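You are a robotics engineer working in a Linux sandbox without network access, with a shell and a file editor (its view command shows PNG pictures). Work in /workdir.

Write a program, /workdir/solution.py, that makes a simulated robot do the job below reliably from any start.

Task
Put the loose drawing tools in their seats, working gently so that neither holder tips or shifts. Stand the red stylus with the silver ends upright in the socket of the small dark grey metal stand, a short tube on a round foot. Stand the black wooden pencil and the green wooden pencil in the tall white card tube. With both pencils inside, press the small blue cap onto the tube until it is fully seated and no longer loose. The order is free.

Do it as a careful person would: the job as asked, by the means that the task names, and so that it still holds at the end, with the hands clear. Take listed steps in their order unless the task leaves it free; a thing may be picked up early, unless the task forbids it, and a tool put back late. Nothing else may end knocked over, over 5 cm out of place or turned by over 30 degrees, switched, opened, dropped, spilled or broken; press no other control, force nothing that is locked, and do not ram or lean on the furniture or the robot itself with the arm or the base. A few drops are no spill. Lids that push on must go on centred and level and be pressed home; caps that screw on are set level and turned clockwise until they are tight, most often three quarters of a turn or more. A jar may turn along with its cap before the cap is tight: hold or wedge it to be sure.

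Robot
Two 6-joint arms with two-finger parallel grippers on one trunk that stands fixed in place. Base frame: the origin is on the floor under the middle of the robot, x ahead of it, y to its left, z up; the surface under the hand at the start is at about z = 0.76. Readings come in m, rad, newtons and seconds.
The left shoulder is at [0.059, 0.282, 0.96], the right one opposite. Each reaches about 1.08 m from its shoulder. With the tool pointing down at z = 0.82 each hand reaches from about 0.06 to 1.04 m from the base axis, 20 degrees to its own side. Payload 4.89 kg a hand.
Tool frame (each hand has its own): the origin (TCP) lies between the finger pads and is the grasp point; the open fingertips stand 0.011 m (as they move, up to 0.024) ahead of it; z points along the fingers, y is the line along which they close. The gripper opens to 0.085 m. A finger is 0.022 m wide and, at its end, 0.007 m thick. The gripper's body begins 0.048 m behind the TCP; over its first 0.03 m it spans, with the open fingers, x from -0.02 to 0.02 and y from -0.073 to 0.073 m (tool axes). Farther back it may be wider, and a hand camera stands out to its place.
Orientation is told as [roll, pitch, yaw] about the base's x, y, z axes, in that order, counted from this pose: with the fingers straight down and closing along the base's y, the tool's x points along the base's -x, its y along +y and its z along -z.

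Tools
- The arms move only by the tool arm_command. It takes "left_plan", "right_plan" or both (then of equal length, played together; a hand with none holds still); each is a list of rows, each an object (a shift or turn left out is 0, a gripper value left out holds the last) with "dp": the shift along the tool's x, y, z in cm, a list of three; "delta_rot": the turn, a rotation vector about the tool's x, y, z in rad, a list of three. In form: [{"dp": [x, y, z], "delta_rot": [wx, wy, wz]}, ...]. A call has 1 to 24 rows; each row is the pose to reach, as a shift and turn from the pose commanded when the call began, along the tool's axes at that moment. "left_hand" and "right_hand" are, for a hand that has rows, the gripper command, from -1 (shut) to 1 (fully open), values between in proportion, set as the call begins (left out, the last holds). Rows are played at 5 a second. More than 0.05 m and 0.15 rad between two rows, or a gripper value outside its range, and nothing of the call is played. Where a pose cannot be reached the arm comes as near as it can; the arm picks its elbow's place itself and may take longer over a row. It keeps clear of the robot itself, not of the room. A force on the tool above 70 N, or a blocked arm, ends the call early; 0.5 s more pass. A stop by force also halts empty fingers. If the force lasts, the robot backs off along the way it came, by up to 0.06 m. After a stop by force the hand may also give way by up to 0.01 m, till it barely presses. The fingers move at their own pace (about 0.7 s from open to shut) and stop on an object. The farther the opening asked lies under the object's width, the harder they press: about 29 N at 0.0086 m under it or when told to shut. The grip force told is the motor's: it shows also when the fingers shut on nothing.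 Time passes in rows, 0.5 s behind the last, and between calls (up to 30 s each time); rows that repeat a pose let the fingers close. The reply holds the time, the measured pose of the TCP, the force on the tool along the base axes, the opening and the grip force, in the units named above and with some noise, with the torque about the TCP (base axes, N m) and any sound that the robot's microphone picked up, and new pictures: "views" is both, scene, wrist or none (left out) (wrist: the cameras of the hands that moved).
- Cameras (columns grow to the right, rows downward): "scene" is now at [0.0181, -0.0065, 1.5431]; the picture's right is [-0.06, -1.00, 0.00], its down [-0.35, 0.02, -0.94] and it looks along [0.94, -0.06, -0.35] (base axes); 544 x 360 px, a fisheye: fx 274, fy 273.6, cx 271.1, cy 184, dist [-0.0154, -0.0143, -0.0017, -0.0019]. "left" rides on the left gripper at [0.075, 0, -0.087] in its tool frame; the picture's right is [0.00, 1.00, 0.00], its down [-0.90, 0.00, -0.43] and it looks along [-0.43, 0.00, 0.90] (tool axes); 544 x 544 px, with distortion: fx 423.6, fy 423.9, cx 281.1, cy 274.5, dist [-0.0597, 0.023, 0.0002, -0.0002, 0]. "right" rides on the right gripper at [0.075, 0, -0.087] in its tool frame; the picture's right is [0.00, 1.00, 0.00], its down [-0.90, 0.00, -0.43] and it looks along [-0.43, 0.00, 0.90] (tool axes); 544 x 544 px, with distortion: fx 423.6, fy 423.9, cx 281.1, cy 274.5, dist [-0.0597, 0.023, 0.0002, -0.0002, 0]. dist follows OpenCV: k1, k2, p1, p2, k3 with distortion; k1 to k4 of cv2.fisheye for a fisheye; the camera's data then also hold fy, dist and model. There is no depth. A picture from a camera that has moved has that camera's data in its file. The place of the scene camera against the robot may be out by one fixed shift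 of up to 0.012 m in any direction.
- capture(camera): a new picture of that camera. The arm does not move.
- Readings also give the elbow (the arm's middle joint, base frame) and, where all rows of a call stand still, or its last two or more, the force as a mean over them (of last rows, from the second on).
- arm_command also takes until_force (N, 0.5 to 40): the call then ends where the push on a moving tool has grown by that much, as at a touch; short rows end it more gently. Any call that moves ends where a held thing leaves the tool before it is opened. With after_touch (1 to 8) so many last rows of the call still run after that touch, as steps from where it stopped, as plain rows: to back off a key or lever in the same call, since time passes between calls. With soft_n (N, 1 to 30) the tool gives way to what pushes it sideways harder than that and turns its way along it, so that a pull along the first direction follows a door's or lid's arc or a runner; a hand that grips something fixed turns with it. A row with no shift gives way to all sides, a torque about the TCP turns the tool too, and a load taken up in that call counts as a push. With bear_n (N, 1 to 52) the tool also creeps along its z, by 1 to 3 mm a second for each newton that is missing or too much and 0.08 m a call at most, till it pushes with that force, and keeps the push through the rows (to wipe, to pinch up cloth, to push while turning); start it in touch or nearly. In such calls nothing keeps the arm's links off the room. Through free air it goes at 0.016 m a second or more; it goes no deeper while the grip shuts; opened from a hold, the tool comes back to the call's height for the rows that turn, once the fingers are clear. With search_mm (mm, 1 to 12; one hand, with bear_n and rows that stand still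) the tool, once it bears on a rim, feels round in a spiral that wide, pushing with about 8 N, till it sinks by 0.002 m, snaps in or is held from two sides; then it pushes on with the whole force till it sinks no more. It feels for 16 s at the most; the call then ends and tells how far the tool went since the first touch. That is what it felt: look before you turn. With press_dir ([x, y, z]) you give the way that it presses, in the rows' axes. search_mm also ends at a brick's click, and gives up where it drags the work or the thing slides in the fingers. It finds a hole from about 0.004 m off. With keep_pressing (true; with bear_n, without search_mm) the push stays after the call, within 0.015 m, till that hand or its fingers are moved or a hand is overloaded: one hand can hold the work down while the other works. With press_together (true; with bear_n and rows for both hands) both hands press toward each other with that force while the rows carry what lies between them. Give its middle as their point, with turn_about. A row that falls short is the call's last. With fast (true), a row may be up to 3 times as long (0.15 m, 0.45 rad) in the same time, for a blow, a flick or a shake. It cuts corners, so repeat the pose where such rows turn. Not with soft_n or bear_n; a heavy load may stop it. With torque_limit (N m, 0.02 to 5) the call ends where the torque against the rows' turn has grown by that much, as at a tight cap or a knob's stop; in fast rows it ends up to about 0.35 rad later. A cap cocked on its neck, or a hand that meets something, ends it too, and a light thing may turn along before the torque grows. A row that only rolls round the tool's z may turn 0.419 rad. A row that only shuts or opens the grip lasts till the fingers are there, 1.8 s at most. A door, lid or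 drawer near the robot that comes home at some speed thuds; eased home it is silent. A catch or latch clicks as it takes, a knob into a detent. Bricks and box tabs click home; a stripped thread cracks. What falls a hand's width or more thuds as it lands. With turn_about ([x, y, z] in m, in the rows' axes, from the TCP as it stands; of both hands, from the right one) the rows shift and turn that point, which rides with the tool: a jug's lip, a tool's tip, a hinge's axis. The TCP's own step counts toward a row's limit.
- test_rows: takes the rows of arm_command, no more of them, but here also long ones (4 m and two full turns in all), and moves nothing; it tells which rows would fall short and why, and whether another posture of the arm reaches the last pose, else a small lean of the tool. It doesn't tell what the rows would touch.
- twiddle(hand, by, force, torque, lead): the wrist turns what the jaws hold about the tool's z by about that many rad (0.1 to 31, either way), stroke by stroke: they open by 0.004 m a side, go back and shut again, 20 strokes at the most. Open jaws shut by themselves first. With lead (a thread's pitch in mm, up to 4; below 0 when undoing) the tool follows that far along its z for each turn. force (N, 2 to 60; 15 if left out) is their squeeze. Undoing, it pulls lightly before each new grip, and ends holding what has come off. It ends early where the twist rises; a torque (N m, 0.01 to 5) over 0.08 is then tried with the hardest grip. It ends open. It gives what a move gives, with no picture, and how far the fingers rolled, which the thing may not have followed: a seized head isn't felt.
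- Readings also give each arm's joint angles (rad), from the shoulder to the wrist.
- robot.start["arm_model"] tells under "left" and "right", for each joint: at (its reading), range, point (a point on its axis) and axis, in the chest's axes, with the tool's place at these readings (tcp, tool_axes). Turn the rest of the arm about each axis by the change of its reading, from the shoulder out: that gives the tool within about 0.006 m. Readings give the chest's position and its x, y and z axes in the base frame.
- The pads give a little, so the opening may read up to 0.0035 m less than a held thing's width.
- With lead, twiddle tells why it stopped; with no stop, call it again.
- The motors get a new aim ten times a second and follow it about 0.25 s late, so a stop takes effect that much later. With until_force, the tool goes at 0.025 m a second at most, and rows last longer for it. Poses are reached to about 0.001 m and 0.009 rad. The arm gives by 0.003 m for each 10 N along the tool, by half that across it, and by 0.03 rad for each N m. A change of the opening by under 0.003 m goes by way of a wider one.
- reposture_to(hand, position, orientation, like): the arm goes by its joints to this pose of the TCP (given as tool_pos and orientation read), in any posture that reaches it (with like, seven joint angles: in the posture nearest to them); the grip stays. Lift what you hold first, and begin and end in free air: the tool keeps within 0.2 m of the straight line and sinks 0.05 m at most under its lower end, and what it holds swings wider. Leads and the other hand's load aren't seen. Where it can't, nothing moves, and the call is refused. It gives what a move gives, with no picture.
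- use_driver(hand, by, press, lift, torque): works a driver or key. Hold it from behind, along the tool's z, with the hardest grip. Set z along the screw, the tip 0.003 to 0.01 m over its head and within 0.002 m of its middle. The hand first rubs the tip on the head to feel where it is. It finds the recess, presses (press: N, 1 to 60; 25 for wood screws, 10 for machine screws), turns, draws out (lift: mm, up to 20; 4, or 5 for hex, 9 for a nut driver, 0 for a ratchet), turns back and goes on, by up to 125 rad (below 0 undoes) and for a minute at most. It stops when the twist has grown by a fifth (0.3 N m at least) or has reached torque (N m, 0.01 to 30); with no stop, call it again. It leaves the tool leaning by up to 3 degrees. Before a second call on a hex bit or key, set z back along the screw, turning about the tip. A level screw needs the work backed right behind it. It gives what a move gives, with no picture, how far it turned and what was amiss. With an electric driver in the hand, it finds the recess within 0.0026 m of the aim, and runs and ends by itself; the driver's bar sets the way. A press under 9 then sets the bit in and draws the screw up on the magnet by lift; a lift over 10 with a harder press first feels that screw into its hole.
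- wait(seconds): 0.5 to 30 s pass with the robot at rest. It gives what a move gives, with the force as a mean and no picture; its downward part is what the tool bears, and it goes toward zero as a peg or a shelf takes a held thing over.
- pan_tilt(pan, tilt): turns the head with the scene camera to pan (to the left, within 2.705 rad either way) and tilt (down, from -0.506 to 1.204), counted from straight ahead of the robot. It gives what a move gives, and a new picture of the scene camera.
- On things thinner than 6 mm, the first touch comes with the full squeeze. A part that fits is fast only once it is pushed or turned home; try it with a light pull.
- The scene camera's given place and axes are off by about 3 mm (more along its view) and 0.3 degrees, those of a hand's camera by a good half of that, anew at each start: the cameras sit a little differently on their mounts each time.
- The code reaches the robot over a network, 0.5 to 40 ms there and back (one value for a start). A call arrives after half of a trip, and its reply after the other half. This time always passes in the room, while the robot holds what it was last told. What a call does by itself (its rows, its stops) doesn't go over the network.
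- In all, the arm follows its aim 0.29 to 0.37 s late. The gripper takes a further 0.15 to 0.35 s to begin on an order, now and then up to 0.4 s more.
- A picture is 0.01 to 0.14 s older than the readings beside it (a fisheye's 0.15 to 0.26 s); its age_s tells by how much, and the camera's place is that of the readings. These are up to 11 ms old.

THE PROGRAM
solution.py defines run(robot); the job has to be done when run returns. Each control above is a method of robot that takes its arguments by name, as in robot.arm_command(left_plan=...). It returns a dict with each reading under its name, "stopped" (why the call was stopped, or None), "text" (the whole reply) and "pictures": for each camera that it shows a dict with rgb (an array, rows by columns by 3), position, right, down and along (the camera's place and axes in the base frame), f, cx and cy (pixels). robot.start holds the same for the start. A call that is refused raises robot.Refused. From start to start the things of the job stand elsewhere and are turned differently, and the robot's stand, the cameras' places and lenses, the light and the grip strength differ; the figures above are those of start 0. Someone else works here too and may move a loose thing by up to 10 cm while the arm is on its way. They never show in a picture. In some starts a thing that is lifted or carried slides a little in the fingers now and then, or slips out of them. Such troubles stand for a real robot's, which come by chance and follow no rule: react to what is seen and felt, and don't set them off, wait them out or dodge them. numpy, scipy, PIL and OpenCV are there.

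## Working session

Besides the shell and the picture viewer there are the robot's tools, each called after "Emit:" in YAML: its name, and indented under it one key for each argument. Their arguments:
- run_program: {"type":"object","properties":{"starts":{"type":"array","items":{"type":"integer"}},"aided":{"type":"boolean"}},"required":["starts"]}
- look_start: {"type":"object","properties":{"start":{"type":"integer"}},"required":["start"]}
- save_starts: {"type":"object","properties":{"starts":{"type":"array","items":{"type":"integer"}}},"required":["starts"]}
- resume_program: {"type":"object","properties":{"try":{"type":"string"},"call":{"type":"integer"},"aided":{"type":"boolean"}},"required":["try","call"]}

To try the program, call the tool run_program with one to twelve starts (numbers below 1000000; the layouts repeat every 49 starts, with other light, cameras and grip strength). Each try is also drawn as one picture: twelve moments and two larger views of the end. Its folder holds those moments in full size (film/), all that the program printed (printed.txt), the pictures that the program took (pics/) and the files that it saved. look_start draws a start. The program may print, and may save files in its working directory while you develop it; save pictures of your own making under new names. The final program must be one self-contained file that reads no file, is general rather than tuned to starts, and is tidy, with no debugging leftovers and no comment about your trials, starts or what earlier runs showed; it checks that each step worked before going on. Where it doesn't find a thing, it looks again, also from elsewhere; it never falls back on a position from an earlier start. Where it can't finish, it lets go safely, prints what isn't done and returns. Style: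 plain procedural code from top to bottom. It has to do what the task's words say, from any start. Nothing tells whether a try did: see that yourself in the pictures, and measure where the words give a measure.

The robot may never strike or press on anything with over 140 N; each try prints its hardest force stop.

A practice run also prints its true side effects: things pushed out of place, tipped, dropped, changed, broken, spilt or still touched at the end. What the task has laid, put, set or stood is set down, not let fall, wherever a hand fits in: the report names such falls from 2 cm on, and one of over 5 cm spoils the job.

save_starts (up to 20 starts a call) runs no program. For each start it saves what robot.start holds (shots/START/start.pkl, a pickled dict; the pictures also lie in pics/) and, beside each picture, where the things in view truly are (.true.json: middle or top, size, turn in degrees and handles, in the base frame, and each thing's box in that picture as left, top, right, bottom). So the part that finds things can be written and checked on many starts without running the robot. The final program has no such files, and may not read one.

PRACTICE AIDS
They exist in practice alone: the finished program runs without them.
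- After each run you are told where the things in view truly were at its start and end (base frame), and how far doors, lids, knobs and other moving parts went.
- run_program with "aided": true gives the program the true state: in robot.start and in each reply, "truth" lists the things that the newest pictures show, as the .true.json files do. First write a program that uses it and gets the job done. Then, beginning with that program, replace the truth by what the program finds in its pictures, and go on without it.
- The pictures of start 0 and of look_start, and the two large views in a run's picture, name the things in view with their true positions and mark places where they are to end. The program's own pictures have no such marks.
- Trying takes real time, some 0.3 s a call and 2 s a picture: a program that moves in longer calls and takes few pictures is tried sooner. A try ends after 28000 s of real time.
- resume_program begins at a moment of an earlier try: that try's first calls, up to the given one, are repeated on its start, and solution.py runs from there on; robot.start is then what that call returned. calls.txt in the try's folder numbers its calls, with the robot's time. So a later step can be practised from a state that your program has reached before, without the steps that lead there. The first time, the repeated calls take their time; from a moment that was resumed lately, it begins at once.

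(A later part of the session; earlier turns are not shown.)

```bash
cd /workdir/dev && cat p6_plan.py; cat build.sh; cat /tmp/miss.py
```

```text
# ---------------------------------------------------------------- planning

def effort(cell, hand, poses, opening, load, meets):
    """The cost of a straight move through these poses, the first of them in free air; infinite
    where the arm can't make it or would touch something."""
    q = postures(hand, poses)
    if q is None:
        return np.inf
    gap = min(clearance(cell, hand, q, opening, load, meets).min(),
              clearance(cell, hand, q[0], opening, load)[0] - 0.008)
    return np.inf if gap < 0.003 else 3 * strain(q) + 100 * max(0.02 - gap, 0)


def rod_grasp(rod, from_tip, tilt, spin, yaw=0.0):
    spot = (rod.point - from_tip * rod.axis) * [1, 1, 0] + (TABLE + 0.0009) * UP
    return fingertips_at(spot, tool_axes(bearing(rod.axis) + yaw, np.radians(tilt), spin), 2 * rod.kind.radius)


def seating_grasps(thing):
    """Grasps (cost, pose) from which a thing can go into its holder. A pencil is taken by the eraser,
    so that it can be lowered deep into the tube; the cap by the flange, with its plug free."""
    if thing.kind is CAP:
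        return [(cost, fingertips_at(thing.point - back * heading(azimuth) - depth * UP,
                                     tool_axes(azimuth, np.radians(tilt), spin), 2 * CAP.radius))
                for azimuth in circle(18) for cost, tilt, spin, back, depth in CAP_GRASPS]
    from_tip, tilt = (0.066, 45) if thing.kind is STYLUS else (0.167, 0)
    return [(10 * abs(yaw), rod_grasp(thing, from_tip, tilt, np.pi, yaw)) for yaw in (0, 0.13, -0.13)]


def carrying_grasps(rod):
    """Grasps (cost, pose) anywhere along a rod, only good for moving it on the table."""
    ways = product((0.52, 0.33, 0.68, 0.17, 0.9), (0, 20, -20, 40, -40, 55, -55), (0, np.pi), (0, 0.45, -0.45))
    return [(abs(tilt) / 30 + 4 * abs(share - 0.5) + 4 * abs(yaw),
             rod_grasp(rod, share * rod.kind.length, tilt, spin, yaw)) for share, tilt, spin, yaw in ways]


def grips(cell, name, thing, grasps):
    """Those of these grasps that a hand can make, the best first; one that was tried before counts as worse."""
    found = []
    for hand, (cost, pose) in product(SIDE, grasps):
        cost += effort(cell, hand, [shifted(pose, HOVER * UP), pose], thing.kind.opening, None, [name])
        if cost < np.inf:
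            cost += 1.5 * sum(pose_gap(pose, earlier) < 0.02 for earlier in cell.tried)
            found.append(SimpleNamespace(hand=hand, pose=pose, load=in_tool(pose, thing), cost=cost))
    return sorted(found, key=lambda grip: grip.cost)


def between_pads(load):
    """A load as the closing pads leave it: in the plane between them."""
    return make_thing(load.kind, load.point * [1, 0, 1], unit(load.axis * [1, 0, 1]))


def cap_pose(load, axes, rim, low, aside, height, tilt):
    """The tool pose with the cap dipped toward a direction and the middle of its underside so far
    that way from the middle of the tube's rim and so high over it, or as low as the fingertips allow."""
    axes = turn(np.radians(tilt) * np.cross(UP, low)) @ turn_between(axes @ load.axis, UP) @ axes
    pose = rim + aside * low + height * UP - axes @ points_along(load, 2)[1], axes
    return shifted(pose, max(rim[2] - 0.0007 - fingertip_height(pose, 2 * CAP.radius), 0) * UP)


def seat_poses(load, holder, axes):
    """The tool's poses, near these axes, over a holder and down in it."""
    if load.kind is CAP:
        axes = turn_between(axes @ load.axis, UP) @ axes
        low = unit(axes[:, 0] * [1, 1, 0]) * (-1 if axes[2, 0] > 0.17 else 1)
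        steps = (-0.025, 0.05, 0), (0, 0.004, 25), (0, 0, 0)
        return [cap_pose(load, axes, holder.point, low, *step) for step in steps]
    over = placing(load, axes, holder.point + (0.018 if load.kind is STYLUS else 0.03) * UP, -UP)
    pads = np.array([(x, 0, z) for x in (PAD_HALF_WIDTH, -PAD_HALF_WIDTH) for z in (finger_reach(0), -0.012)])
    pad_room = (over[0] + pads @ over[1].T)[:, 2].min() - holder.point[2] - 0.002
    tip_room = carried(over, load).point[2] - holder.point[2] + holder.kind.depth + 0.003
    return [over, shifted(over, -min(pad_room, tip_room) * UP)]


def plan_seat(cell, name, hand, load):
    """The best way to bring a load to its holder: (cost, poses). A rod is best turned so that the
    other hand can see it from the side."""
    holder, upright = cell.things[load.kind.holder], UP if load.kind is CAP else -UP
    level = turn_between(TOOL_DOWN @ load.axis, upright) @ TOOL_DOWN
    sight = unit((holder.point - arm_base(OTHER[hand])) * [1, 1, 0])
    best = np.inf, None
    for azimuth in circle(24):
        poses = seat_poses(load, holder, turn(azimuth * UP) @ level)
        cost = effort(cell, hand, poses, 2 * load.kind.radius + 0.01, load, [name, load.kind.holder])
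        if cost < np.inf:
            cost += 0.3 * np.linalg.norm(solve_arm(hand, poses[0])[3:] - [1.8, 1.57, 0])
            cost += 0 if load.kind is CAP else 1.5 * (1 - abs(poses[0][1][:, 1] @ sight))
            best = min(best, (cost, poses), key=lambda option: option[0])
    return best


def plan_press(cell, spot):
    """A hand and its pose with an edge of the shut fingertips at a spot in the tube's mouth."""
    best = np.inf, None, None
    for hand, azimuth, tilt, spin in product(SIDE, circle(12), np.radians([30, 42]), (0, np.pi)):
        pose = fingertips_at(spot, tool_axes(azimuth, tilt, spin), 0)
        cost = effort(cell, hand, [shifted(pose, HOVER * UP), pose], 0, None, ["tube"])
        if cost < np.inf:
            cost += 4 * tilt + 0.3 * np.linalg.norm(solve_arm(hand, pose) - joints_of(cell, hand))
            best = min(best, (cost, hand, pose), key=lambda option: option[0])
    if best[0] == np.inf:
        raise Trouble("no hand can press on the cap")
    return best[1:]


def direct_grip(cell, name, thing, costs):
    """The best grip by which one hand can both take a thing from this pose and seat it, or None.
    The cost of seating is kept in `costs` for each hand and way of holding."""
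    options = grips(cell, name, thing, seating_grasps(thing))
    for grip in options:
        load = between_pads(grip.load)
        way = grip.hand, round(load.axis[0], 1)
        if way not in costs:
            costs[way] = plan_seat(cell, name, grip.hand, load)[0]
        grip.cost += costs[way]
    return min((grip for grip in options if grip.cost < np.inf), key=lambda grip: grip.cost, default=None)


def free_places(cell, name):
    """Poses in which a thing could lie on the desk, the roomiest first."""
    kind, places = KINDS[name], []
    others = [thing for other, thing in cell.things.items() if other != name]
    area = (cell.desk_edge + 0.06, -0.45), (0.92, 0.5)
    for middle in level_grid(area, TABLE + kind.radius, 0.05).reshape(-1, 3):
        if kind is CAP:
            things = [make_thing(kind, middle * [1, 1, 0] + (TABLE + kind.length) * UP, UP)]
        else:
            things = [make_thing(kind, middle + kind.length / 2 * heading(a), heading(a)) for a in circle(8)]
        for thing in things:
            points = points_along(thing, 5)
            room = np.min([distance_to_clutter(cell, points), points[:, 0] - cell.desk_edge]
                          + [distance_to(other, points) - 0.04 * (other.kind is TUBE) for other in others])
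            if room > 0.035:
                places.append((np.linalg.norm(middle[:2] - [0.7, 0]) - 4 * min(room, 0.09), thing))
    return [thing for _, thing in sorted(places, key=lambda place: place[0])]


def laying_pose(cell, hand, axes, load, place):
    """The cost and the tool pose of laying a load at a place, from these axes turned about the vertical."""
    swings = circle(8) if place.kind is CAP else [bearing(place.axis) - bearing(axes @ load.axis)]
    poses = [placing(load, turn(swing * UP) @ axes, place.point, place.axis) for swing in swings]
    costs = [effort(cell, hand, [shifted(pose, HOVER * UP), pose], load.kind.opening, load, [load.kind.name])
             for pose in poses]
    return min(costs), poses[np.argmin(costs)]


def plan_putting_down(cell, hand):
    """A tool pose that lays what a hand holds on a free part of the desk, or else back where it came from."""
    load = cell.load[hand]
    for limit, place in product((1, np.inf), free_places(cell, load.kind.name)):
        cost, pose = laying_pose(cell, hand, cell.grip.pose[1], load, place)
        above = solve_arm(hand, shifted(pose, HOVER * UP))
        if cost < limit and route(cell, hand, above, load.kind.opening) is not None:
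            return pose
    return cell.grip.pose


def plan_turning(cell, cap):
    """A flat grip on an upturned cap, and a tool pose that leans the other way and holds the cap just
    over the table, so far round that it tips onto its plug."""
    spot = cap.point - 0.008 * UP
    grasps = [(0, fingertips_at(spot + 0.003 * heading(azimuth), tool_axes(azimuth, np.radians(60), np.pi),
                                2 * CAP.radius)) for azimuth in circle(18)]
    leaning = [tool_axes(azimuth, np.radians(54)) for azimuth in circle(12)]
    for place, grip in product(free_places(cell, "cap")[:20], grips(cell, "cap", cap, grasps)[:4]):
        poses = [(place.point + 0.024 * UP - axes @ middle_of(grip.load), axes) for axes in leaning]
        costs = [effort(cell, grip.hand, [shifted(pose, HOVER * UP), pose], CAP.opening, grip.load, ["cap"])
                 for pose in poses]
        if min(costs) < np.inf:
            return grip, poses[np.argmin(costs)]
    raise Trouble("no hand can turn the cap over")


def plan_laying(cell, name, options, costs):
    """One of these grips and a tool pose that lays the thing where it can be taken for seating."""
    found = []
    for place in free_places(cell, name):
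        onward = direct_grip(cell, name, place, costs)
        for grip in options if onward else []:
            cost, pose = laying_pose(cell, grip.hand, grip.pose[1], grip.load, place)
            if cost < np.inf:
                found.append((cost + grip.cost + onward.cost + 0.02 * len(found), grip, pose))
                break
        if len(found) == 12:
            break
    return min(found, key=lambda option: option[0])[1:] if found else (None, None)


def plan_fetching(cell, thing):
    """A grip on a thing and, unless it can go straight to its holder so, a tool pose that lays it down
    anew. Where there is none, the desk's other things are taken to be low."""
    name = thing.kind.name
    for height in (CLUTTER_HEIGHT, 0.015):
        cell.clutter_height, costs = height, {}
        grip = direct_grip(cell, name, thing, costs)
        if grip is not None:
            return grip, None
        grasps = seating_grasps(thing) if thing.kind is CAP else carrying_grasps(thing)
        grip, pose = plan_laying(cell, name, grips(cell, name, thing, grasps)[:6], costs)
        if grip is not None:
            return grip, pose
    note(cell, name, None)
    raise Trouble(f"no hand can take the {name} from where it lies")
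#!/bin/bash
# build.sh [debug]
cd /workdir/dev
cat p1_head.py p1b_kinds.py p3_camera.py p4_find.py p2_motion.py p5_look.py p6_plan.py p7_job.py > ../solution.py
[ -n "$1" ] && cat p9_$1.py >> ../solution.py
python3 -m py_compile ../solution.py && wc -l ../solution.py
import re,glob,sys,numpy as np
num=r'[-+]?\d*\.?\d+(?:e[-+]?\d+)?'
def v(s): return np.array([float(x) for x in re.findall(num,s)])
for d in sorted(glob.glob('/workdir/runs/'+sys.argv[1]+'_*')):
    L=open(d+'/log.txt').read().split('\n'); M=open(d+'/moves.txt').read().split('\n')
    for i,l in enumerate(L):
        if 'mm apart' in l:
            j=max(k for k in range(i) if 'PICK' in L[k]); f=next(k for k in range(j,i) if ' find ' in L[k])
            mid=v(L[f].split('mid')[1])[:3]; ax=v(L[f].split(' ax')[1])[:3]
            def near(k,m):
                T=[v(x.split('[',1)[1]) for x in L[k+1:k+3] if 'truth' in x]
                return min(T,key=lambda t:np.linalg.norm(t[:3]-m)) if T else np.zeros(4)
            t0=near(f,mid); g=next(k for k in range(i,len(L)) if ' find ' in L[k] and 'None' not in L[k]); m1=v(L[g].split('mid')[1])[:3]; t1=near(g,m1)
            n0,n1=int(v(L[f])[0]),int(v(L[g])[0])
            ws=[x.split(' w ')[1].split()[0][2:]+x.split()[-1][0] for x in M if x and n0<int(x.split()[0])<n1]
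            sh=t1[:3]-t0[:3]
            print(d[14:],'err',np.round(1000*(mid-t0[:3])[:2]),'moved along %.0f across %.0f turn %.0f'%(1000*sh@ax,1000*np.cross(ax,sh)[2],t1[3]-t0[3]),'picked' if any('picked' in x for x in L[j:i]) else '',' '.join(ws))
```

```bash
cd /workdir && python3 /tmp/miss.py 048; python3 /tmp/miss.py 043; ls runs | tail -15; d=$(ls -d runs/048_*65*); ls $d | head -30; cat $d/printed.txt | head -20; cat dev/p9_debug.py | head -80
```

```text
048_start65 err [ 1. -0.] moved along 80 across 8 turn 1  0278g 0278g 0s 0s 0118s 0118s 0118g 0853t
048_start65 err [1. 0.] moved along -1 across 1 turn 0  0281g 0281g 0075s 0075s 0g 085t
048_start65 err [ 1. -0.] moved along -7 across -1 turn -1  0281g 0281g 0073s 0073s 0001g 0855t
048_start65 err [ 0. -1.] moved along -8 across 1 turn 0  0285g 0285t 0285g 0074s 0074s 0g 0853t
048_start68 err [-1. -0.] moved along -62 across 50 turn 3  0282g 0282g 0s 0s 0121s 0121s 0121g 0854t
048_start70 err [1. 1.] moved along -59 across 50 turn 3  0284g 0284t 0284g 0s 0s 0116s 0116s 0121g 0852t
043_start49 err [-1. -0.] moved along -8 across 4 turn -1  0284g 0284g 0077s 0077s 0g 085t
043_start51 err [-1.  0.] moved along -3 across 0 turn 0  0281g 0286g 0076s 0076s 0g 0847t
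043_start51 err [-2. -0.] moved along 79 across 52 turn 2  0283g 0283g 0s 0s 0116s 0116s 012g 0851t
043_start56 err [0. 0.] moved along -71 across -54 turn -1  0285g 0285g 0s 0s 012s 012s 012g 012t 0852t
043_start58 err [2. 0.] moved along 1 across 2 turn 0  0277g 0278g 0078s 0078s 0g 0853t 0853t
043_start64 err [ 1. -1.] moved along 41 across 39 turn 3  0285g 0285g 0s 0s 012s 012s 012g 0853t
045_start56
046_start49
047_start50
048_start59
048_start60
048_start61
048_start62
048_start65
048_start66
048_start67
048_start68
048_start69
048_start70
048_start71
048_start72
calls.txt
case_102_rod.gz
case_160_rod.gz
case_182_cap.gz
case_221_rod.gz
dbg_01_rod.png
dbg_02_erasers.png
dbg_03_rod.png
dbg_04_erasers.png
dbg_05_cap.png
dbg_06_rod.png
dbg_map30.png
film
film.png
log.txt
moves.txt
pics
printed.txt
solution.py
state_113_green.gz
state_171_cap.gz
state_182_insert.gz
state_208_stylus.gz
state_30_black.gz
Trouble: the fingers stand 0.0 mm apart: they don't hold the black pencil.
Trouble: the fingers stand 0.0 mm apart: they don't hold the black pencil.
Trouble: the left arm was stopped on its way (stopped in row 8 (left hand): the held thing left the tool).
Trouble: the fingers stand 0.1 mm apart: they don't hold the black pencil.
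Trouble: the left arm was stopped on its way (stopped in row 8 (left hand): the held thing left the tool).
Trouble: the fingers stand 0.0 mm apart: they don't hold the green pencil.
Trouble: the left arm was stopped on its way (stopped in row 11 (left hand): the held thing left the tool).
All four things are seated.


# ================================================================ development only
import time as _time, pickle as _pickle, traceback as _tb
np.set_printoptions(precision=4, suppress=True, linewidth=200)
_S = SimpleNamespace(cell=None, n=0, truth=[], k=0)
_print = print
def _file(*a, name="log.txt"):
    with open(name, "a") as f: _print(*a, file=f)
def print(*a): _print(*[str(x)[:150] for x in a]); _file(*a)
def _log(*a): _file("[%d t=%.0f]" % (_S.n, _S.cell.reply.get("time", 0) if _S.cell else 0), *a)
def _th(t): return "None" if t is None else "pt %s ax %s sc %.2f" % (t.point, np.round(t.axis, 3), t.score)
def _kind(k): return next(n for n, v in KINDS.items() if v is k)
class _Proxy:
    def __init__(s, r): s.r, s.start, s.Refused = r, r.start, r.Refused
    def __getattr__(s, name):
        f = getattr(s.r, name)
        def call(**kw):
            _S.n += 1
            out = f(**kw)
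            if out.get("truth"): _S.truth = out["truth"]
            if name == "arm_command" and (out["stopped"] or out.get("heard")):
                h = "left" if "left_plan" in kw else "right"
                _log("   stop:", out["stopped"], "| heard:", out.get("heard"), h, out[h + "_tool_pos"], "F", out[h + "_force"], "w", out[h + "_grip_width"])
            return out
        return call
def _truth(*names):
    tr = _S.truth.get("things", []) if isinstance(_S.truth, dict) else _S.truth
    for t in tr:
        if t["name"] in names and "centre" in t:
            _file("        truth", t["name"], t["centre"], "yaw", t["yaw"], "tilt", t.get("tilt"), t.get("foot_top_z"))
_TN = {"tube": "card tube", "stand": "stylus stand", "black pencil": "drawing pencil", "green pencil": "drawing pencil", "cap": "blue cap", "stylus": "stylus"}
def _wrap(name, before=None, after=None):
    f = globals()[name]
    def g(*a, **k):
        if a and isinstance(a[0], SimpleNamespace) and hasattr(a[0], "robot"): _S.cell = a[0]
        if before: before(*a, **k)
        t0 = _time.process_time()
        r = f(*a, **k)
        if after: after(r, _time.process_time() - t0, *a, **k)
        return r
    globals()[name] = g
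def _show(c): return np.clip(np.nan_to_num(np.exp(c + np.log([178, 100, 38])) - 8), 0, 255).astype(np.uint8)[..., ::-1].copy()
def _crop(view, thing, probes, half, size=400):
    mid = thing.point - thing.axis * min(thing.kind.length / 2, 0.01 if thing.kind.shape == "round" else 1)
    c = pixels(view, mid); r = max(half * view.focus[0] / np.linalg.norm(view.place - mid), 20); zoom = size / (2 * r)
    M = np.array([[zoom, 0, size / 2 - zoom * c[0]], [0, zoom, size / 2 - zoom * c[1]]])
    im = cv2.warpAffine(_show(view.colours), M, (size, size), flags=cv2.INTER_CUBIC)
    a = unit(np.cross(thing.axis, view.place - thing.point + 1e-6)); F = np.array([a, np.cross(a, thing.axis), -thing.axis])
    for n, w, e, o in probes:
        for m in (1, -1):
            for p in pixels(view, thing.point + (e * [m, 1, 1]) @ F):
                p = M @ [*p, 1]
                if np.abs(p).max() < 5000: cv2.circle(im, tuple(np.round(p * 4).astype(int).tolist()), 4, (0, 255, 0), -1, cv2.LINE_AA, 2)
    return im
def _save(tag, ims):
    _S.k += 1
    for im in ims: cv2.putText(im, "%d %s" % (_S.n, tag), (4, 16), 0, 0.55, (255, 255, 255), 2)
    cv2.imwrite("dbg_%02d_%s.png" % (_S.k, tag), np.hstack(ims))
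def _after_find(r, dt, views, kind, area, least=0.45):
    _log("  find", _kind(kind), _th(r), "mid", None if r is None else middle_of(r), "%.1fs" % dt)
    if len(views) == 1 and views[0].focus[0] < 1000: _truth(_TN[_kind(kind)])
_wrap("find", after=_after_find)
def _after_rod(r, dt, own, other, pose, load):
    l = in_tool(pose, r)
    _log("  held rod", _th(r), "mid", middle_of(r), "| load", l.point, np.round(l.axis, 3), "was", load.point, np.round(load.axis, 3), "%.1fs" % dt)
    _truth(_TN[_kind(load.kind)])
    _save("rod", [_crop(v, r, r.kind.flanks + r.kind.ends, 0.62 * r.kind.length) for v in (own, other)])
_wrap("fit_held_rod", after=_after_rod)
def _after_cap(r, dt, own, pose, load):
    l = in_tool(pose, r)
    _log("  held cap", _th(r), "| load", l.point, np.round(l.axis, 3), "was", load.point, np.round(load.axis, 3), "%.1fs" % dt); _truth("blue cap", "card tube")
    _save("cap", [_crop(own, r, CAP.edges, 0.05)])
_wrap("fit_held_cap", after=_after_cap)
_wrap("fit_mouth", after=lambda r, dt, view, holder: _log("  mouth", view.hand, _th(r)))
_wrap("touch_table", before=lambda cell, hand: setattr(_S, "z", cell.mounts[hand][8]),
      after=lambda r, dt, cell, hand: _log("  touch", hand, "z shift %.4f -> %.4f" % (_S.z, cell.mounts[hand][8]), "eye %.4f" % cell.mounts[hand][2]))
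_wrap("press_cap", after=lambda r, dt, cell, offset, most: _log("  pressed", offset, most, cell.snapped))
class _P(_pickle.Pickler):
    def persistent_id(s, o):
```

```bash
cd /workdir && cut -c1-230 runs/048_start65/log.txt | head -90; ls dev/../runs/048_start65/pics | wc -l; sed -n 80,130p dev/p9_debug.py
```

```text
[0 t=0] SURVEY
[0 t=0]   park right
[15 t=25]   park left
[30 t=53]   find tube pt [ 0.6376 -0.4403  0.96  ] ax [0. 0. 1.] sc 0.63 mid [ 0.6376 -0.4403  0.86  ] 7.6s
[30 t=53]   find stand pt [0.9652 0.1842 0.81  ] ax [0. 0. 1.] sc 0.80 mid [0.9652 0.1842 0.785 ] 5.6s
[30 t=53]   find black pencil pt [0.8308 0.4596 0.764 ] ax [-0.177  0.984  0.   ] sc 0.80 mid [0.8461 0.375  0.764 ] 2.0s
[30 t=53]   find green pencil pt [0.774  0.1522 0.764 ] ax [-0.813  0.582  0.   ] sc 0.89 mid [0.8439 0.1022 0.764 ] 1.8s
[30 t=53]   find cap pt [ 0.6209 -0.2516  0.77  ] ax [0. 0. 1.] sc 0.71 mid [ 0.6209 -0.2516  0.765 ] 0.3s
[30 t=53]   find stylus pt [0.7092 0.1535 0.7645] ax [ 0.808 -0.589  0.   ] sc 0.83 mid [0.6603 0.1891 0.7645] 1.9s
[30 t=53]   surveyed 37s cpu, edge 0.526 {'left': array([ 0.0015,  0.0016, -0.0035, -0.0008,  0.0006, -0.0027,  0.0012,  0.0001,  0.0003]), 'right': array([ 0.0016, -0.0003, -0.0009, -0.002 , -0.0032, -0.0012, -0.001 , -0.0015, -0
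[30 t=53] PICK black pencil left [0.8604 0.2953 0.7849] z [ 0.  0. -1.] cost 2.77
[32 t=89]   find black pencil pt [0.8325 0.4603 0.764 ] ax [-0.18   0.984  0.   ] sc 0.50 mid [0.848  0.3757 0.764 ] 0.5s
        truth drawing pencil [0.847, 0.376, 0.764] yaw 100.0 tilt 0 [0.76, 0.768]
        truth drawing pencil [0.843, 0.104, 0.764] yaw 144.0 tilt 0 [0.76, 0.768]
[34 t=92]    stop: stopped in row 16 (left hand): the force on the tool changed by as much as was asked; the commanded pose now lies on the row's line, as far along as the tool got | heard: None left [0.8612, 0.2958, 0.7837] F [0.
[34 t=96]   touch left z shift 0.0003 -> -0.0003 eye -0.0041
Trouble: the fingers stand 0.0 mm apart: they don't hold the black pencil.
[39 t=105] SEEK black pencil [0.8461 0.375  0.764 ]
[41 t=108]   find black pencil pt [0.8101 0.5383 0.764 ] ax [-0.18   0.984  0.   ] sc 0.72 mid [0.8256 0.4537 0.764 ] 0.9s
        truth drawing pencil [0.825, 0.453, 0.764] yaw 101.0 tilt 0 [0.76, 0.768]
        truth drawing pencil [0.843, 0.104, 0.764] yaw 144.0 tilt 0 [0.76, 0.768]
[41 t=108] PICK black pencil left [0.8262 0.4503 0.7849] z [ 0.  0. -1.] cost 0.24
[44 t=120]   find black pencil pt [0.8075 0.5361 0.764 ] ax [-0.196  0.981  0.   ] sc 0.70 mid [0.8243 0.4517 0.764 ] 0.5s
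        truth drawing pencil [0.825, 0.453, 0.764] yaw 101.0 tilt 0 [0.76, 0.768]
        truth drawing pencil [0.843, 0.104, 0.764] yaw 144.0 tilt 0 [0.76, 0.768]
[46 t=123]    stop: stopped in row 16 (left hand): the force on the tool changed by as much as was asked; the commanded pose now lies on the row's line, as far along as the tool got | heard: None left [0.8239, 0.4483, 0.7838] F [0
[46 t=127]   touch left z shift -0.0003 -> -0.0003 eye -0.0042
[49 t=133]   picked w=0.0072 pt [-0.0894 -0.      0.02  ] ax [-1. -0.  0.] sc 1.00
[49 t=133] LAY black pencil left [ 0.6836 -0.0024  0.7849]
[52 t=143]   let go at [ 0.6838 -0.0023  0.7849] F [0.3, 0.1, -0.9] w 0.0072
[55 t=149] SEEK black pencil [ 0.686  -0.      0.7649]
[55 t=149]   park left
[59 t=159]   find black pencil pt [0.7471 0.0612 0.764 ] ax [0.704 0.71  0.   ] sc 0.65 mid [0.6865 0.0002 0.764 ] 0.8s
        truth drawing pencil [0.685, 0.001, 0.764] yaw 45.0 tilt 0 [0.76, 0.768]
        truth drawing pencil [0.843, 0.104, 0.764] yaw 144.0 tilt 0 [0.76, 0.768]
[59 t=159] PICK black pencil left [ 0.6294 -0.0573  0.7849] z [ 0.  0. -1.] cost 1.54
[59 t=159]   park right
[63 t=172]   find black pencil pt [0.7461 0.063  0.764 ] ax [0.698 0.716 0.   ] sc 0.58 mid [0.6861 0.0014 0.764 ] 0.5s
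        truth drawing pencil [0.685, 0.001, 0.764] yaw 45.0 tilt 0 [0.76, 0.768]
        truth drawing pencil [0.843, 0.104, 0.764] yaw 144.0 tilt 0 [0.76, 0.768]
[65 t=176]    stop: stopped in row 16 (left hand): the force on the tool changed by as much as was asked; the commanded pose now lies on the row's line, as far along as the tool got | heard: None left [0.6283, -0.0563, 0.7837] F [
[65 t=179]   touch left z shift -0.0003 -> -0.0003 eye -0.0041
[68 t=183]    stop: stopped in row 9 (left hand): the held thing left the tool; the commanded pose is now the measured one | heard: None left [0.628, -0.0562, 0.8456] F [0.3, 0.2, 0.3] w 0.0
Trouble: the fingers stand 0.0 mm apart: they don't hold the black pencil.
[68 t=185] SEEK black pencil [0.6854 0.0019 0.8254]
[70 t=188]   find black pencil pt [0.745  0.0607 0.764 ] ax [0.708 0.706 0.   ] sc 0.79 mid [ 0.6841 -0.0001  0.764 ] 1.0s
        truth drawing pencil [0.683, 0.001, 0.764] yaw 45.0 tilt 0 [0.76, 0.768]
        truth drawing pencil [0.843, 0.104, 0.764] yaw 144.0 tilt 0 [0.76, 0.768]
[70 t=188] PICK black pencil left [ 0.6267 -0.0573  0.7849] z [ 0.  0. -1.] cost 2.84
[72 t=192]   find black pencil pt [0.7439 0.0628 0.764 ] ax [0.698 0.716 0.   ] sc 0.58 mid [0.6839 0.0012 0.764 ] 0.5s
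        truth drawing pencil [0.683, 0.001, 0.764] yaw 45.0 tilt 0 [0.76, 0.768]
        truth drawing pencil [0.843, 0.104, 0.764] yaw 144.0 tilt 0 [0.76, 0.768]
[74 t=195]    stop: stopped in row 15 (left hand): the force on the tool changed by as much as was asked; the commanded pose now lies on the row's line, as far along as the tool got | heard: None left [0.6262, -0.0577, 0.7835] F [
[74 t=199]   touch left z shift -0.0003 -> -0.0000 eye -0.0038
[77 t=205]   picked w=0.0074 pt [0.1663 0.     0.0199] ax [ 1.  0. -0.] sc 1.00
[78 t=205]    stop: stopped in row 8 (left hand): the held thing left the tool; the commanded pose is now the measured one | heard: None left [0.6881, -0.1874, 0.9399] F [0.6, 1.7, -2.5] w 0.0001
Trouble: the left arm was stopped on its way (stopped in row 8 (left hand): the held thing left the tool).
[78 t=207] SEEK black pencil [ 0.7182 -0.1181  0.905 ]
[80 t=210]   find black pencil pt [0.719 0.049 0.764] ax [0.556 0.831 0.   ] sc 0.81 mid [ 0.6712 -0.0225  0.764 ] 0.8s
        truth drawing pencil [0.67, -0.022, 0.764] yaw 57.0 tilt 0 [0.76, 0.768]
        truth drawing pencil [0.843, 0.104, 0.764] yaw 144.0 tilt 0 [0.76, 0.768]
[80 t=210] PICK black pencil left [ 0.6261 -0.0898  0.7849] z [ 0.  0. -1.] cost 1.54
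[84 t=217]   find black pencil pt [0.7183 0.0497 0.764 ] ax [0.549 0.836 0.   ] sc 0.61 mid [ 0.6711 -0.0221  0.764 ] 0.5s
        truth drawing pencil [0.67, -0.022, 0.764] yaw 57.0 tilt 0 [0.76, 0.768]
        truth drawing pencil [0.843, 0.104, 0.764] yaw 144.0 tilt 0 [0.76, 0.768]
[86 t=220]    stop: stopped in row 16 (left hand): the force on the tool changed by as much as was asked; the commanded pose now lies on the row's line, as far along as the tool got | heard: None left [0.6261, -0.0899, 0.7837] F [
[86 t=224]   touch left z shift -0.0000 -> -0.0002 eye -0.0040
[89 t=227]    stop: stopped in row 10 (left hand): the held thing left the tool; the commanded pose is now the measured one | heard: None left [0.6262, -0.0898, 0.8531] F [0.2, -1.2, 0.5] w 0.0001
Trouble: the fingers stand 0.1 mm apart: they don't hold the black pencil.
[89 t=230] SEEK black pencil [ 0.672  -0.0221  0.8329]
[91 t=233]   find black pencil pt [0.7168 0.0431 0.764 ] ax [0.556 0.831 0.   ] sc 0.77 mid [ 0.669  -0.0284  0.764 ] 0.9s
        truth drawing pencil [0.667, -0.028, 0.764] yaw 56.0 tilt 0 [0.76, 0.768]
        truth drawing pencil [0.843, 0.104, 0.764] yaw 144.0 tilt 0 [0.76, 0.768]
[91 t=233] PICK black pencil left [ 0.624  -0.0957  0.7849] z [ 0.  0. -1.] cost 2.84
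[93 t=237]   find black pencil pt [0.715  0.0435 0.764 ] ax [0.549 0.835 0.   ] sc 0.57 mid [ 0.6678 -0.0283  0.764 ] 0.5s
        truth drawing pencil [0.667, -0.028, 0.764] yaw 56.0 tilt 0 [0.76, 0.768]
        truth drawing pencil [0.843, 0.104, 0.764] yaw 144.0 tilt 0 [0.76, 0.768]
[95 t=240]    stop: stopped in row 16 (left hand): the force on the tool changed by as much as was asked; the commanded pose now lies on the row's line, as far along as the tool got | heard: None left [0.6224, -0.0962, 0.7838] F [
[95 t=244]   touch left z shift -0.0002 -> -0.0004 eye -0.0042
[98 t=250]   picked w=0.0076 pt [0.1656 0.     0.0199] ax [ 1.  0. -0.] sc 1.00
[99 t=256]   over [ 0.6277 -0.423   1.1556] z [ 0.5  -0.87  0.  ] w 0.0076
[102 t=260]   find tube pt [ 0.6371 -0.4408  0.96  ] ax [0. 0. 1.] sc 0.59 mid [ 0.6371 -0.4408  0.86  ] 0.3s
        truth card tube [0.637, -0.44, 0.86] yaw 173.0 tilt 0 [0.76, 0.96]
[102 t=260]   mouth left pt [ 0.6371 -0.4408  0.96  ] ax [0. 0. 1.] sc 0.00
[102 t=260]   held rod pt [ 0.6365 -0.4415  0.9874] ax [-0.006 -0.003 -1.   ] sc 1.04 mid [ 0.637  -0.4412  1.0734] | load [ 0.1683 -0.0015  0.0208] [ 1.    -0.006  0.002] was [0.1656 0.     0.0199] [ 1.  0. -0.] 0.5s
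        truth drawing pencil [0.636, -0.441, 1.075] yaw 174.0 tilt 90 [0.989, 1.161]
        truth drawing pencil [0.843, 0.104, 0.764] yaw 144.0 tilt 0 [0.76, 0.768]
[106 t=273]   let go at [ 0.6265 -0.4222  0.9726] F [-0.7, 0.4, 0.1] w 0.0076
[109 t=279]   park left
[113 t=294]   mouth right pt [ 0.6371 -0.4403  0.96  ] ax [0. 0. 1.] sc 0.46
98
    def persistent_id(s, o):
        if isinstance(o, _Proxy): return "robot"
        return next((n for n, v in KINDS.items() if v is o), None) if isinstance(o, SimpleNamespace) else None
def _dump(name, obj):
    import gzip
    with gzip.open(name, "wb", compresslevel=1) as f: _P(f).dump(obj)
def _undump(name, robot=None):
    import gzip
    u = _pickle.Unpickler(gzip.open(name)); u.persistent_load = lambda n: robot if n == "robot" else KINDS[n]
    return u.load()
def _state(tag, cell, *a):
    c = SimpleNamespace(**vars(cell)); c.reply = {k: v for k, v in cell.reply.items() if k != "pictures"}
    _dump("state_%d_%s.gz" % (_S.n, tag), (c, a))
def _resume(robot, name):
    cell, a = _undump(name, robot); cell.reply = robot.start; _S.cell = cell; cell.surveys = getattr(cell, "surveys", 1); cell.tried = getattr(cell, "tried", [])
    return cell, a
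def _case(tag, own, other, *a):
    vs = [SimpleNamespace(**{**vars(v), "colours": v.colours.astype(np.float16)}) for v in (own, other)]
    _dump("case_%d_%s.gz" % (_S.n, tag), (vs, a, _S.truth))
_wrap("insert_cap", before=lambda cell, *a: _state("insert", cell, *a))
_wrap("put_in_place", before=lambda cell, name, *a: _state(name.split()[0], cell))
_wrap("fit_held_rod", before=lambda *a: _case("rod", *a))
_wrap("fit_held_cap", before=lambda v, *a: _case("cap", v, v, *a))
def _after_play(r, dt, cell, hand, poses, opening=None, **k):
    p, a = pose_of(cell, hand); q, b = cell.aim[hand]
    _file(_S.n, hand, len(poses), "pos", p, "err", np.round(1000 * (p - q), 1), "rot %.3f" % Rotation.from_matrix(b.T @ a).magnitude(),
          "F", cell.reply[hand + "_force"], "w", opening_of(cell, hand), "STOP" if r else "", _tb.extract_stack()[-3].name, name="moves.txt")
_wrap("play", after=_after_play)
def _after_er(r, dt, view, tube):
    _log("  erasers", np.round(r, 4).tolist(), "tube", _th(tube)); _save("erasers", [_crop(view, tube, TUBE.edges[:2], 0.035)])
_wrap("find_erasers", after=_after_er)
_wrap("pick", before=lambda cell, name, grip: _log("PICK", name, grip.hand, grip.pose[0], "z", np.round(grip.pose[1][:, 2], 2), "cost %.2f" % grip.cost),
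      after=lambda r, dt, cell, name, grip: _log("  picked w=%.4f" % opening_of(cell, grip.hand), _th(grip.load)))
_wrap("lay_down", before=lambda cell, name, hand, pose: _log("LAY", name, hand, pose[0]))
_wrap("let_go", before=lambda cell, hand, *a: _log("  let go at", pose_of(cell, hand)[0], "F", cell.reply[hand + "_force"], "w", opening_of(cell, hand)))
_wrap("bring_over", after=lambda r, dt, cell, name, hand: _log("  over", r[0][0], "z", np.round(r[0][1][:, 2], 2), "w", opening_of(cell, hand)))
_wrap("seek", before=lambda cell, name: None if name in cell.things else _log("SEEK", name, cell.last_seen.get(name)))
_wrap("survey", before=lambda cell: _log("SURVEY"), after=lambda r, dt, cell: _log("  surveyed %.0fs cpu, edge %.3f" % (dt, cell.desk_edge), cell.mounts))
def _after_map(r, dt, cell, desk):
    im = _show(desk.colours); im[cell.room == 0] = im[cell.room == 0] // 2 + np.uint8([0, 0, 120]); cv2.imwrite("dbg_map%d.png" % _S.n, im[::-1, ::-1])
_wrap("map_desk", after=_after_map)
for _n in ("pencil_is_in", "cap_is_on", "stylus_stands"):
    _wrap(_n, after=lambda r, dt, cell, name={"cap_is_on": "cap", "stylus_stands": "stylus"}.get(_n), _n=_n: (_log("CHECK", _n, name, r, _th(cell.things.get("tube" if name == "cap" else name))), name == "cap" and _truth("blue cap", "card tube")))
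_wrap("park", before=lambda cell, hand: _log("  park", hand))
_run = run
def run(robot):
    try:
        _run(_Proxy(robot))
    except Exception:
        _print(_tb.format_exc()[-300:]); _file(_tb.format_exc())
    _log("end")
```

```bash
cd /workdir/runs && for d in 033_* 043_* 048_*; do n=$(grep -c "stop:.*held thing left" $d/log.txt); p=$(grep -c "PICK" $d/log.txt); echo -n "$d:$n/$p  "; done; echo; grep -h -B3 "stop:.*held thing left" 043_*/log.txt 048_*/log.txt | grep -E "picked|stop:.*held|touch" | cut -c1-60,140-220 | head -70
```

```text
033_start17:2/11  033_start19:0/6  033_start20:0/5  033_start21:0/7  033_start22:0/5  033_start23:0/5  033_start24:1/8  033_start25:0/5  033_start26:1/5  033_start27:0/5  033_start28:2/7  033_start29:0/4  043_start49:1/5  043_start50:0/4  043_start51:1/6  043_start52:1/6  043_start53:0/5  043_start54:0/7  043_start55:0/5  043_start56:0/5  043_start57:0/4  043_start58:0/8  043_start63:0/4  043_start64:0/5  048_start59:0/4  048_start60:0/4  048_start61:0/4  048_start62:0/5  048_start65:6/12  048_start66:0/6  048_start67:0/4  048_start68:0/5  048_start69:0/5  048_start70:0/8  048_start71:0/5  048_start72:0/5  
[35 t=95]   touch left z shift 0.0008 -> -0.0002 eye -0.0036
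[38 t=98]    stop: stopped in row 10 (left hand): the held tft [0.6786, 0.3049, 0.853] F [0.2, 0.6, -0.3] w 0.0
[34 t=93]   touch left z shift 0.0016 -> -0.0005 eye -0.0059
[37 t=96]    stop: stopped in row 10 (left hand): the held tft [0.6274, 0.2798, 0.851] F [0.2, -0.2, 0.2] w 0.0
[80 t=223]   touch left z shift -0.0004 -> -0.0002 eye 0.002
[83 t=229]   picked w=0.0076 pt [0.1675 0.     0.0196] ax [ 
[84 t=229]    stop: stopped in row 8 (left hand): the held tft [0.7145, -0.1805, 1.0003] F [1.2, 0.4, -2.5] w 0.0001
[65 t=179]   touch left z shift -0.0003 -> -0.0003 eye -0.00
[68 t=183]    stop: stopped in row 9 (left hand): the held tft [0.628, -0.0562, 0.8456] F [0.3, 0.2, 0.3] w 0.0
[74 t=199]   touch left z shift -0.0003 -> -0.0000 eye -0.00
[77 t=205]   picked w=0.0074 pt [0.1663 0.     0.0199] ax [ 
[78 t=205]    stop: stopped in row 8 (left hand): the held tft [0.6881, -0.1874, 0.9399] F [0.6, 1.7, -2.5] w 0.0001
[86 t=224]   touch left z shift -0.0000 -> -0.0002 eye -0.00
[89 t=227]    stop: stopped in row 10 (left hand): the held eft [0.6262, -0.0898, 0.8531] F [0.2, -1.2, 0.5] w 0.0001
[118 t=310]   touch left z shift -0.0004 -> -0.0002 eye -0.0
[121 t=316]   picked w=0.0074 pt [0.0892 0.     0.0199] ax [
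[122 t=316]    stop: stopped in row 8 (left hand): the held eft [0.6916, -0.0023, 0.9525] F [-1.3, 0.4, 2.3] w 0.0001
[129 t=334]   touch left z shift -0.0002 -> -0.0004 eye -0.0
[132 t=337]    stop: stopped in row 10 (left hand): the heldleft [0.8569, 0.0097, 0.853] F [-0.3, 0.7, 0.3] w 0.0
[138 t=353]   touch left z shift -0.0004 -> -0.0004 eye -0.0
[141 t=359]   picked w=0.0073 pt [0.1659 0.     0.0201] ax [
[143 t=364]    stop: stopped in row 11 (left hand): the heldleft [0.8173, -0.2504, 1.0958] F [1.3, 0.4, -1.8] w 0.0
```

```bash
cd /workdir/dev && cat p3_camera.py p4_find.py
```

```text
# ---------------------------------------------------------------- pictures

def make_view(picture, hand, opening, mount, wood):
    """A hand camera's picture, straightened, as log colours less that of the wood, with the
    fingers blanked out. The camera's pose is corrected by the error of its mount."""
    lens = np.array([[picture["f"], 0, picture["cx"]], [0, picture["fy"], picture["cy"]], [0, 0, 1]])
    rgb = np.asarray(picture["rgb"], np.float32)
    warp = cv2.initUndistortRectifyMap(lens, np.array(picture["dist"], float), None, lens, rgb.shape[1::-1],
                                       cv2.CV_32FC1)
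    rgb = cv2.remap(rgb, *warp, cv2.INTER_CUBIC, borderMode=cv2.BORDER_REPLICATE)
    axes = Rotation.from_matrix(np.array([picture["right"], picture["down"], picture["along"]]).T).as_matrix()
    place = np.array(picture["position"], float)
    view = SimpleNamespace(hand=hand, given=(place, axes), focus=np.diag(lens)[:2], centre=lens[:2, 2],
                           colours=(np.log(np.maximum(rgb, 0) + 8) - wood).astype(np.float32))
    remount(view, mount)
    reach = finger_reach(opening)
    for side in (1, -1):
        finger = [(x, side * (opening / 2 + y), z) for x in (-0.013, 0.013) for y, z in
                  ((0, reach + 0.002), (0.011, reach + 0.002), (0.024, reach - 0.036), (0.05, -0.06), (0, -0.06))]
        blank(view, place + (np.array(finger) - CAMERA_PLACE) @ CAMERA_AXES @ axes.T)
    return view


def remount(view, mount):
    """Correct a camera's pose: by a shift and a turn in its own axes and a shift of its whole arm."""
    place, axes = view.given
    view.place, view.axes = place + axes @ mount[:3] + mount[6:], axes @ turn(mount[3:6])


def pixels(view, points):
    """The column and row at which points show."""
    local = (points - view.place) @ view.axes
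    return local[..., :2] / np.maximum(local[..., 2:], 1e-3) * view.focus + view.centre


def blank(view, corners):
    """Take what a convex body hides out of a view."""
    outline = cv2.convexHull(np.clip(pixels(view, corners), -5000, 5000).astype(np.int32))
    view.colours[cv2.fillConvexPoly(np.zeros(view.colours.shape[:2], np.uint8), outline, 1) > 0] = np.nan


def sample(view, points):
    """The colours at a grid of points; nan where the view doesn't show them."""
    spots = pixels(view, points).astype(np.float32)
    return np.concatenate([cv2.remap(view.colours, spots[first:first + REMAP_ROWS], None, cv2.INTER_LINEAR,
                                     borderMode=cv2.BORDER_CONSTANT, borderValue=(np.nan,) * 4)
                           for first in range(0, len(spots), REMAP_ROWS)])


def level_grid(area, height, step):
    """Points of a level grid between an area's two corners, indexed by x and y."""
    x, y = np.meshgrid(*(np.arange(low, high, step) for low, high in zip(*area)), indexing="ij")
    return np.stack([x, y, np.full_like(x, height)], -1)


def blurred(image, sigma):
    """A Gaussian blur that passes over nan."""
    known = np.isfinite(image)
    total = cv2.GaussianBlur(np.where(known, image, 0).astype(np.float32), (0, 0), sigma)
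    return total / np.maximum(cv2.GaussianBlur(known.astype(np.float32), (0, 0), sigma), 1e-6)


def wood_colour(view):
    colours = sample(view, level_grid(OPEN_DESK, TABLE, 0.005)).reshape(-1, 3)
    return np.nanmedian(colours, 0)


def calibrate(views):
    """The correction (see remount) for each hand's camera with which the wood grain of all these
    views falls together on the table."""
    mounts, slot = np.zeros((2, 9)), {"left": slice(0, 9), "right": slice(9, 18)}
    prior = 100 / np.tile(np.repeat([0.002, 0.004, 0.002], 3), 2) ** 2
    for step, sigma in [(0.003, 1.5)] * 4 + [(0.002, 1.0)] * 2 + [(0.0015, 0.8)] * 2:
        grid = level_grid(OPEN_DESK, TABLE, step)
        grains = [grain_of(view, grid, step, sigma) for view in views]
        normal, wanted = np.diag(prior), -prior * mounts.ravel()
        for one, two in combinations(grains, 2):
            both = one.wood & two.wood
            misfit, slopes = one.grain[both] - two.grain[both], np.zeros((both.sum(), 18))
            slopes[:, slot[one.hand]] += one.slopes[both]
            slopes[:, slot[two.hand]] -= two.slopes[both]
            weighted = slopes.T / (1 + (misfit / 0.7) ** 2)
            normal, wanted = normal + weighted @ slopes, wanted + weighted @ misfit
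        mounts += np.linalg.solve(normal, wanted).reshape(2, 9)
        for view in views:
            remount(view, mounts.ravel()[slot[view.hand]])
    return dict(zip(SIDE, mounts))


def grain_of(view, grid, step, sigma):
    """Where a view shows wood on a grid, the grain there, and how a correction would move it."""
    colours = sample(view, grid)
    grain = blurred(colours[..., 1], sigma) - blurred(colours[..., 1], 4 * sigma)
    wood = np.isfinite(colours[..., 1]) & (blurred(colours[..., 0] - colours[..., 2], 1.0) > -0.6)
    wood = cv2.erode(wood.astype(np.uint8), np.ones((round(0.012 / step),) * 2)) > 0
    grain /= grain[wood].std()
    (gx, gy), ray = np.gradient(grain, step), np.float32(grid - view.place)
    pull = np.stack([gx, gy, -(gx * ray[..., 0] + gy * ray[..., 1]) / ray[..., 2]], -1)
    axes = np.float32(view.axes)
    return SimpleNamespace(hand=view.hand, wood=wood, grain=grain,
                           slopes=np.concatenate([pull @ axes, np.cross(ray, pull) @ axes, pull], -1))


def mosaic(views):
    """One view of the whole desk as from far above: the median of these views."""
    step, distance = 0.001, 20.0
    grid = level_grid(DESK, TABLE + 0.004, step)
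    layers = np.sort([sample(view, grid) - wood_colour(view) for view in views], axis=0)
    count = np.isfinite(layers).sum(0, keepdims=True)
    colours = sum(np.take_along_axis(layers, index, 0)[0] for index in ((count - 1) // 2, count // 2)) / 2
    middle = np.array(grid.shape[:2]) // 2
    return SimpleNamespace(place=grid[tuple(middle)] + distance * UP, axes=np.array([[0, 1, 0], [1, 0, 0], [0, 0, -1]]),
                           focus=np.full(2, distance / step), centre=middle[::-1], colours=colours)


# ---------------------------------------------------------------- finding things

def tint(colours, name):
    """How much of a paint there is in these colours."""
    weights, floor = PAINTS[name]
    return np.maximum(colours @ np.float32(weights), floor)


def match(view, probes, points, axes, gap):
    """How well a view shows a thing in each of these poses, up to 1. A probe compares the colours a
    gap inside and outside an edge, on the thing's left and right, and the weaker side counts."""
    rays = view.place - points
    across = np.cross(axes, rays + 1e-6)
    across /= np.linalg.norm(across, axis=1, keepdims=True)
    frames = np.stack([across, np.cross(across, axes), -axes], 1)
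    gap = max(gap, 0.7 * np.linalg.norm(rays, axis=1).mean() / view.focus[0])
    score = 0
    for name, weight, edge, outward in probes:
        local = np.array([edge - gap * outward, edge + gap * outward])[:, None] * [[[1, 1, 1]], [[-1, 1, 1]]]
        colours = sample(view, points[:, None] + local.reshape(-1, 3) @ frames).reshape(len(points), 2, 2, -1, 3)
        if name == "any":
            contrast = 2 * np.linalg.norm(colours[:, 0] - colours[:, 1], axis=-1)
        elif name == "sharp":
            contrast = np.linalg.norm(np.diff(np.exp(colours), axis=1)[:, 0] * np.float32([2, 1.1, 0.45]), axis=-1)
        else:
            contrast = tint(colours[:, 0], name) - tint(colours[:, 1], name)
        score = score + weight * np.nan_to_num(np.tanh(1.5 * contrast).min(1)).mean(1)
    return score


def support(views, probes, points, axes, gap):
    """How well several views bear out each of these poses; only the three best views count."""
    return np.sort([match(view, probes, points, axes, gap) for view in views], axis=0)[-3:].mean(0)


def best_of(views, probes, kind, points, axes, gap):
    scores = support(views, probes, points, axes, gap)
    best = scores.argmax()
    return make_thing(kind, points[best], axes[best], scores[best])


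def search(views, probes, thing, moves, counts, gap, pivot=0.0):
    """The best pose on a grid round a thing's pose. A move is a step of its point and of its
    axis, which turns about a pivot that far behind the point; counts are the steps each way."""
    steps = np.stack(np.meshgrid(*(np.arange(-count, count + 1) for count in counts)), -1).reshape(-1, len(moves))
    changes = steps[np.argsort(np.abs(steps).sum(1))] @ np.reshape(moves, (-1, 6))
    axes = thing.axis + changes[:, 3:]
    axes /= np.linalg.norm(axes, axis=1, keepdims=True)
    return best_of(views, probes, thing.kind, thing.point + changes[:, :3] + pivot * (axes - thing.axis), axes, gap)


def polish(views, probes, thing, shifts, leans, step, pivot=0.0):
    """Refine a pose by ever smaller steps: shifts along some directions, leans toward others."""
    lever = max(thing.kind.length / 2, thing.kind.radius)
    moves = np.array([(*shift, 0, 0, 0) for shift in shifts] + [(0, 0, 0, *lean / lever) for lean in leans])
    while step > 0.00008:
        thing = search(views, probes, thing, step * moves, [1] * len(moves), 1.3 * step, pivot)
        step *= 0.72
    return thing


def find_rod(view, kind, area):
    """The likeliest place of a rod that lies on the table within an area."""
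    step, angles = 0.002, np.radians(np.arange(0, 180, 3))
    grid = level_grid(area, TABLE + kind.radius, step)
    key = np.nan_to_num(tint(sample(view, grid), kind.marks[0][0]))
    ridges = np.minimum(cv2.morphologyEx(key, cv2.MORPH_TOPHAT, np.ones((7, 7))), 1)
    start, end = kind.body
    x, y = step * np.mgrid[-40:41, -40:41]
    lines = [cv2.filter2D(ridges, -1, np.float32((np.abs(y * np.cos(a) - x * np.sin(a)) < step)
                                                 & (np.hypot(x, y) < (end - start) / 2))) for a in angles]
    angle, row, column = np.unravel_index(np.argpartition(lines, -3000, axis=None)[-3000:], np.shape(lines))
    axes = np.array([heading(a + half) for half in (0, np.pi) for a in angles[angle]])
    middles = np.tile(grid[row, column], (2, 1))
    rod = best_of([view], kind.marks, kind, middles + (start + end) / 2 * axes, axes, 0.003)
    aside = np.cross(UP, rod.axis)
    rod = polish([view], kind.marks, rod, [rod.axis, aside], [aside], step, kind.length / 2)
    return best_of([view], kind.marks, kind, rod.point[None], rod.axis[None], 0.0025)


def find_round(views, kind, area):
    """The likeliest place of a round thing that stands on the table within an area: the best few by
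    their marks are placed by their edges, and both count for the score."""
    step, found = 0.006, []
    points = level_grid(area, TABLE + kind.length, step).reshape(-1, 3)
    scores = support(views, kind.marks, points, np.tile(UP, (len(points), 1)), step)
    for _ in range(4):
        thing = make_thing(kind, points[scores.argmax()], UP)
        scores[np.linalg.norm(points - thing.point, axis=1) < 0.03] = -np.inf
        thing = search(views, kind.marks + kind.edges, thing, np.eye(6)[:2] * 0.001, [14, 14], 0.001)
        thing = polish(views, kind.edges, thing, np.eye(3)[:2], [], 0.0007)
        thing.score = (thing.score + support(views, kind.marks, thing.point[None], UP[None], 0.003)[0]) / 2
        found.append(thing)
    return max(found, key=lambda thing: thing.score)


def find(views, kind, area, least=0.45):
    """Where a thing is on the table within an area, or None if the views don't show it there."""
    thing = find_rod(views[0], kind, area) if kind.shape == "rod" else find_round(views, kind, area)
    return thing if thing.score > least else None


def find_again(view, expected):
    """A thing in a close view, or None unless it still lies where it was seen before. A rod with a
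    hidden end is taken to lie as before, unless another pose fits clearly better."""
    kind = expected.kind
    thing = find([view], kind, around(middle_of(expected), 0.05), least=0.28)
    if thing is None or np.abs(points_along(thing, 2) - points_along(expected, 2)).max() < 0.008:
        return thing
    if kind.shape == "rod":
        aside = np.cross(UP, expected.axis)
        same = polish([view], kind.marks, expected, [aside], [aside], 0.002, kind.length / 2)
        if support([view], kind.marks, same.point[None], same.axis[None], 0.0025)[0] > thing.score - 0.1:
            return same
    return None


def around(point, reach):
    return point[:2] - reach, point[:2] + reach


def fit_mouth(view, holder):
    """A holder's place as told by its mouth alone."""
    probes = holder.kind.edges[:2]
    holder = search([view], probes, holder, np.eye(6)[:2] * 0.001, [15, 15], 0.001)
    return polish([view], probes, holder, np.eye(3)[:2], [], 0.0007)


def find_erasers(view, tube):
    """Where the pink ends of pencils show inside the tube, as offsets from its axis."""
    step, height = 0.0005, tube.point[2] - TUBE.depth + BLACK_PENCIL.length
    grid = level_grid(around(tube.point, 0.02), height, step)
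    offsets = (grid - tube.point) * [1, 1, 0]
    pink = (tint(sample(view, grid), "pink") > 0.5) & (np.linalg.norm(offsets, axis=-1) < 0.0165)
    share, found = cv2.GaussianBlur(np.float32(pink), (0, 0), 0.0015 / step), []
    while share.max() > 0.6:
        found.append(offsets[np.unravel_index(share.argmax(), share.shape)])
        share[np.linalg.norm(offsets - found[-1], axis=-1) < 0.005] = 0
    return found


def fit_held_rod(own, other, pose, load):
    """A held rod's pose from its own hand's view, which shows how it lies across the pads, and from a
    view from the side, which shows how it has turned between them. Both show how far it has slid."""
    rod, across, still = carried(pose, load), pose[1][:, 1], np.zeros(3)
    flanks, edges = load.kind.flanks, load.kind.flanks + load.kind.ends
    for _ in range(2):
        within, pivot = np.cross(across, rod.axis), (in_tool(pose, rod).point - 0.02 * UP) @ (rod.axis @ pose[1])
        rod = search([own], flanks, rod, [(0.0003 * across, still), (still, 0.004 * across)], [5, 35], 0.0005, pivot)
        rod = search([other], flanks, rod, [(0.001 * within, still), (still, 0.008 * within)], [6, 90], 0.001, pivot)
        rod = search([own, other], edges + load.kind.marks, rod, [(0.0007 * rod.axis, still)], [110], 0.0015)
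    return polish([own, other], edges, rod, [across, within, rod.axis], [across, within], 0.0006, pivot)


def fit_held_cap(view, pose, load):
    """The held cap's pose from its own hand's view."""
    cap, across, still = carried(pose, load), pose[1][:, 1], np.zeros(3)
    within = np.cross(across, cap.axis)
    moves = [(0.0008 * within, still), (0.0008 * cap.axis, still), (0.0008 * across, still), (still, 0.05 * within)]
    cap = search([view], CAP.edges, cap, moves, [8, 10, 3, 9], 0.0007)
    return polish([view], CAP.edges, cap, np.eye(3), [within, across], 0.0005)
```

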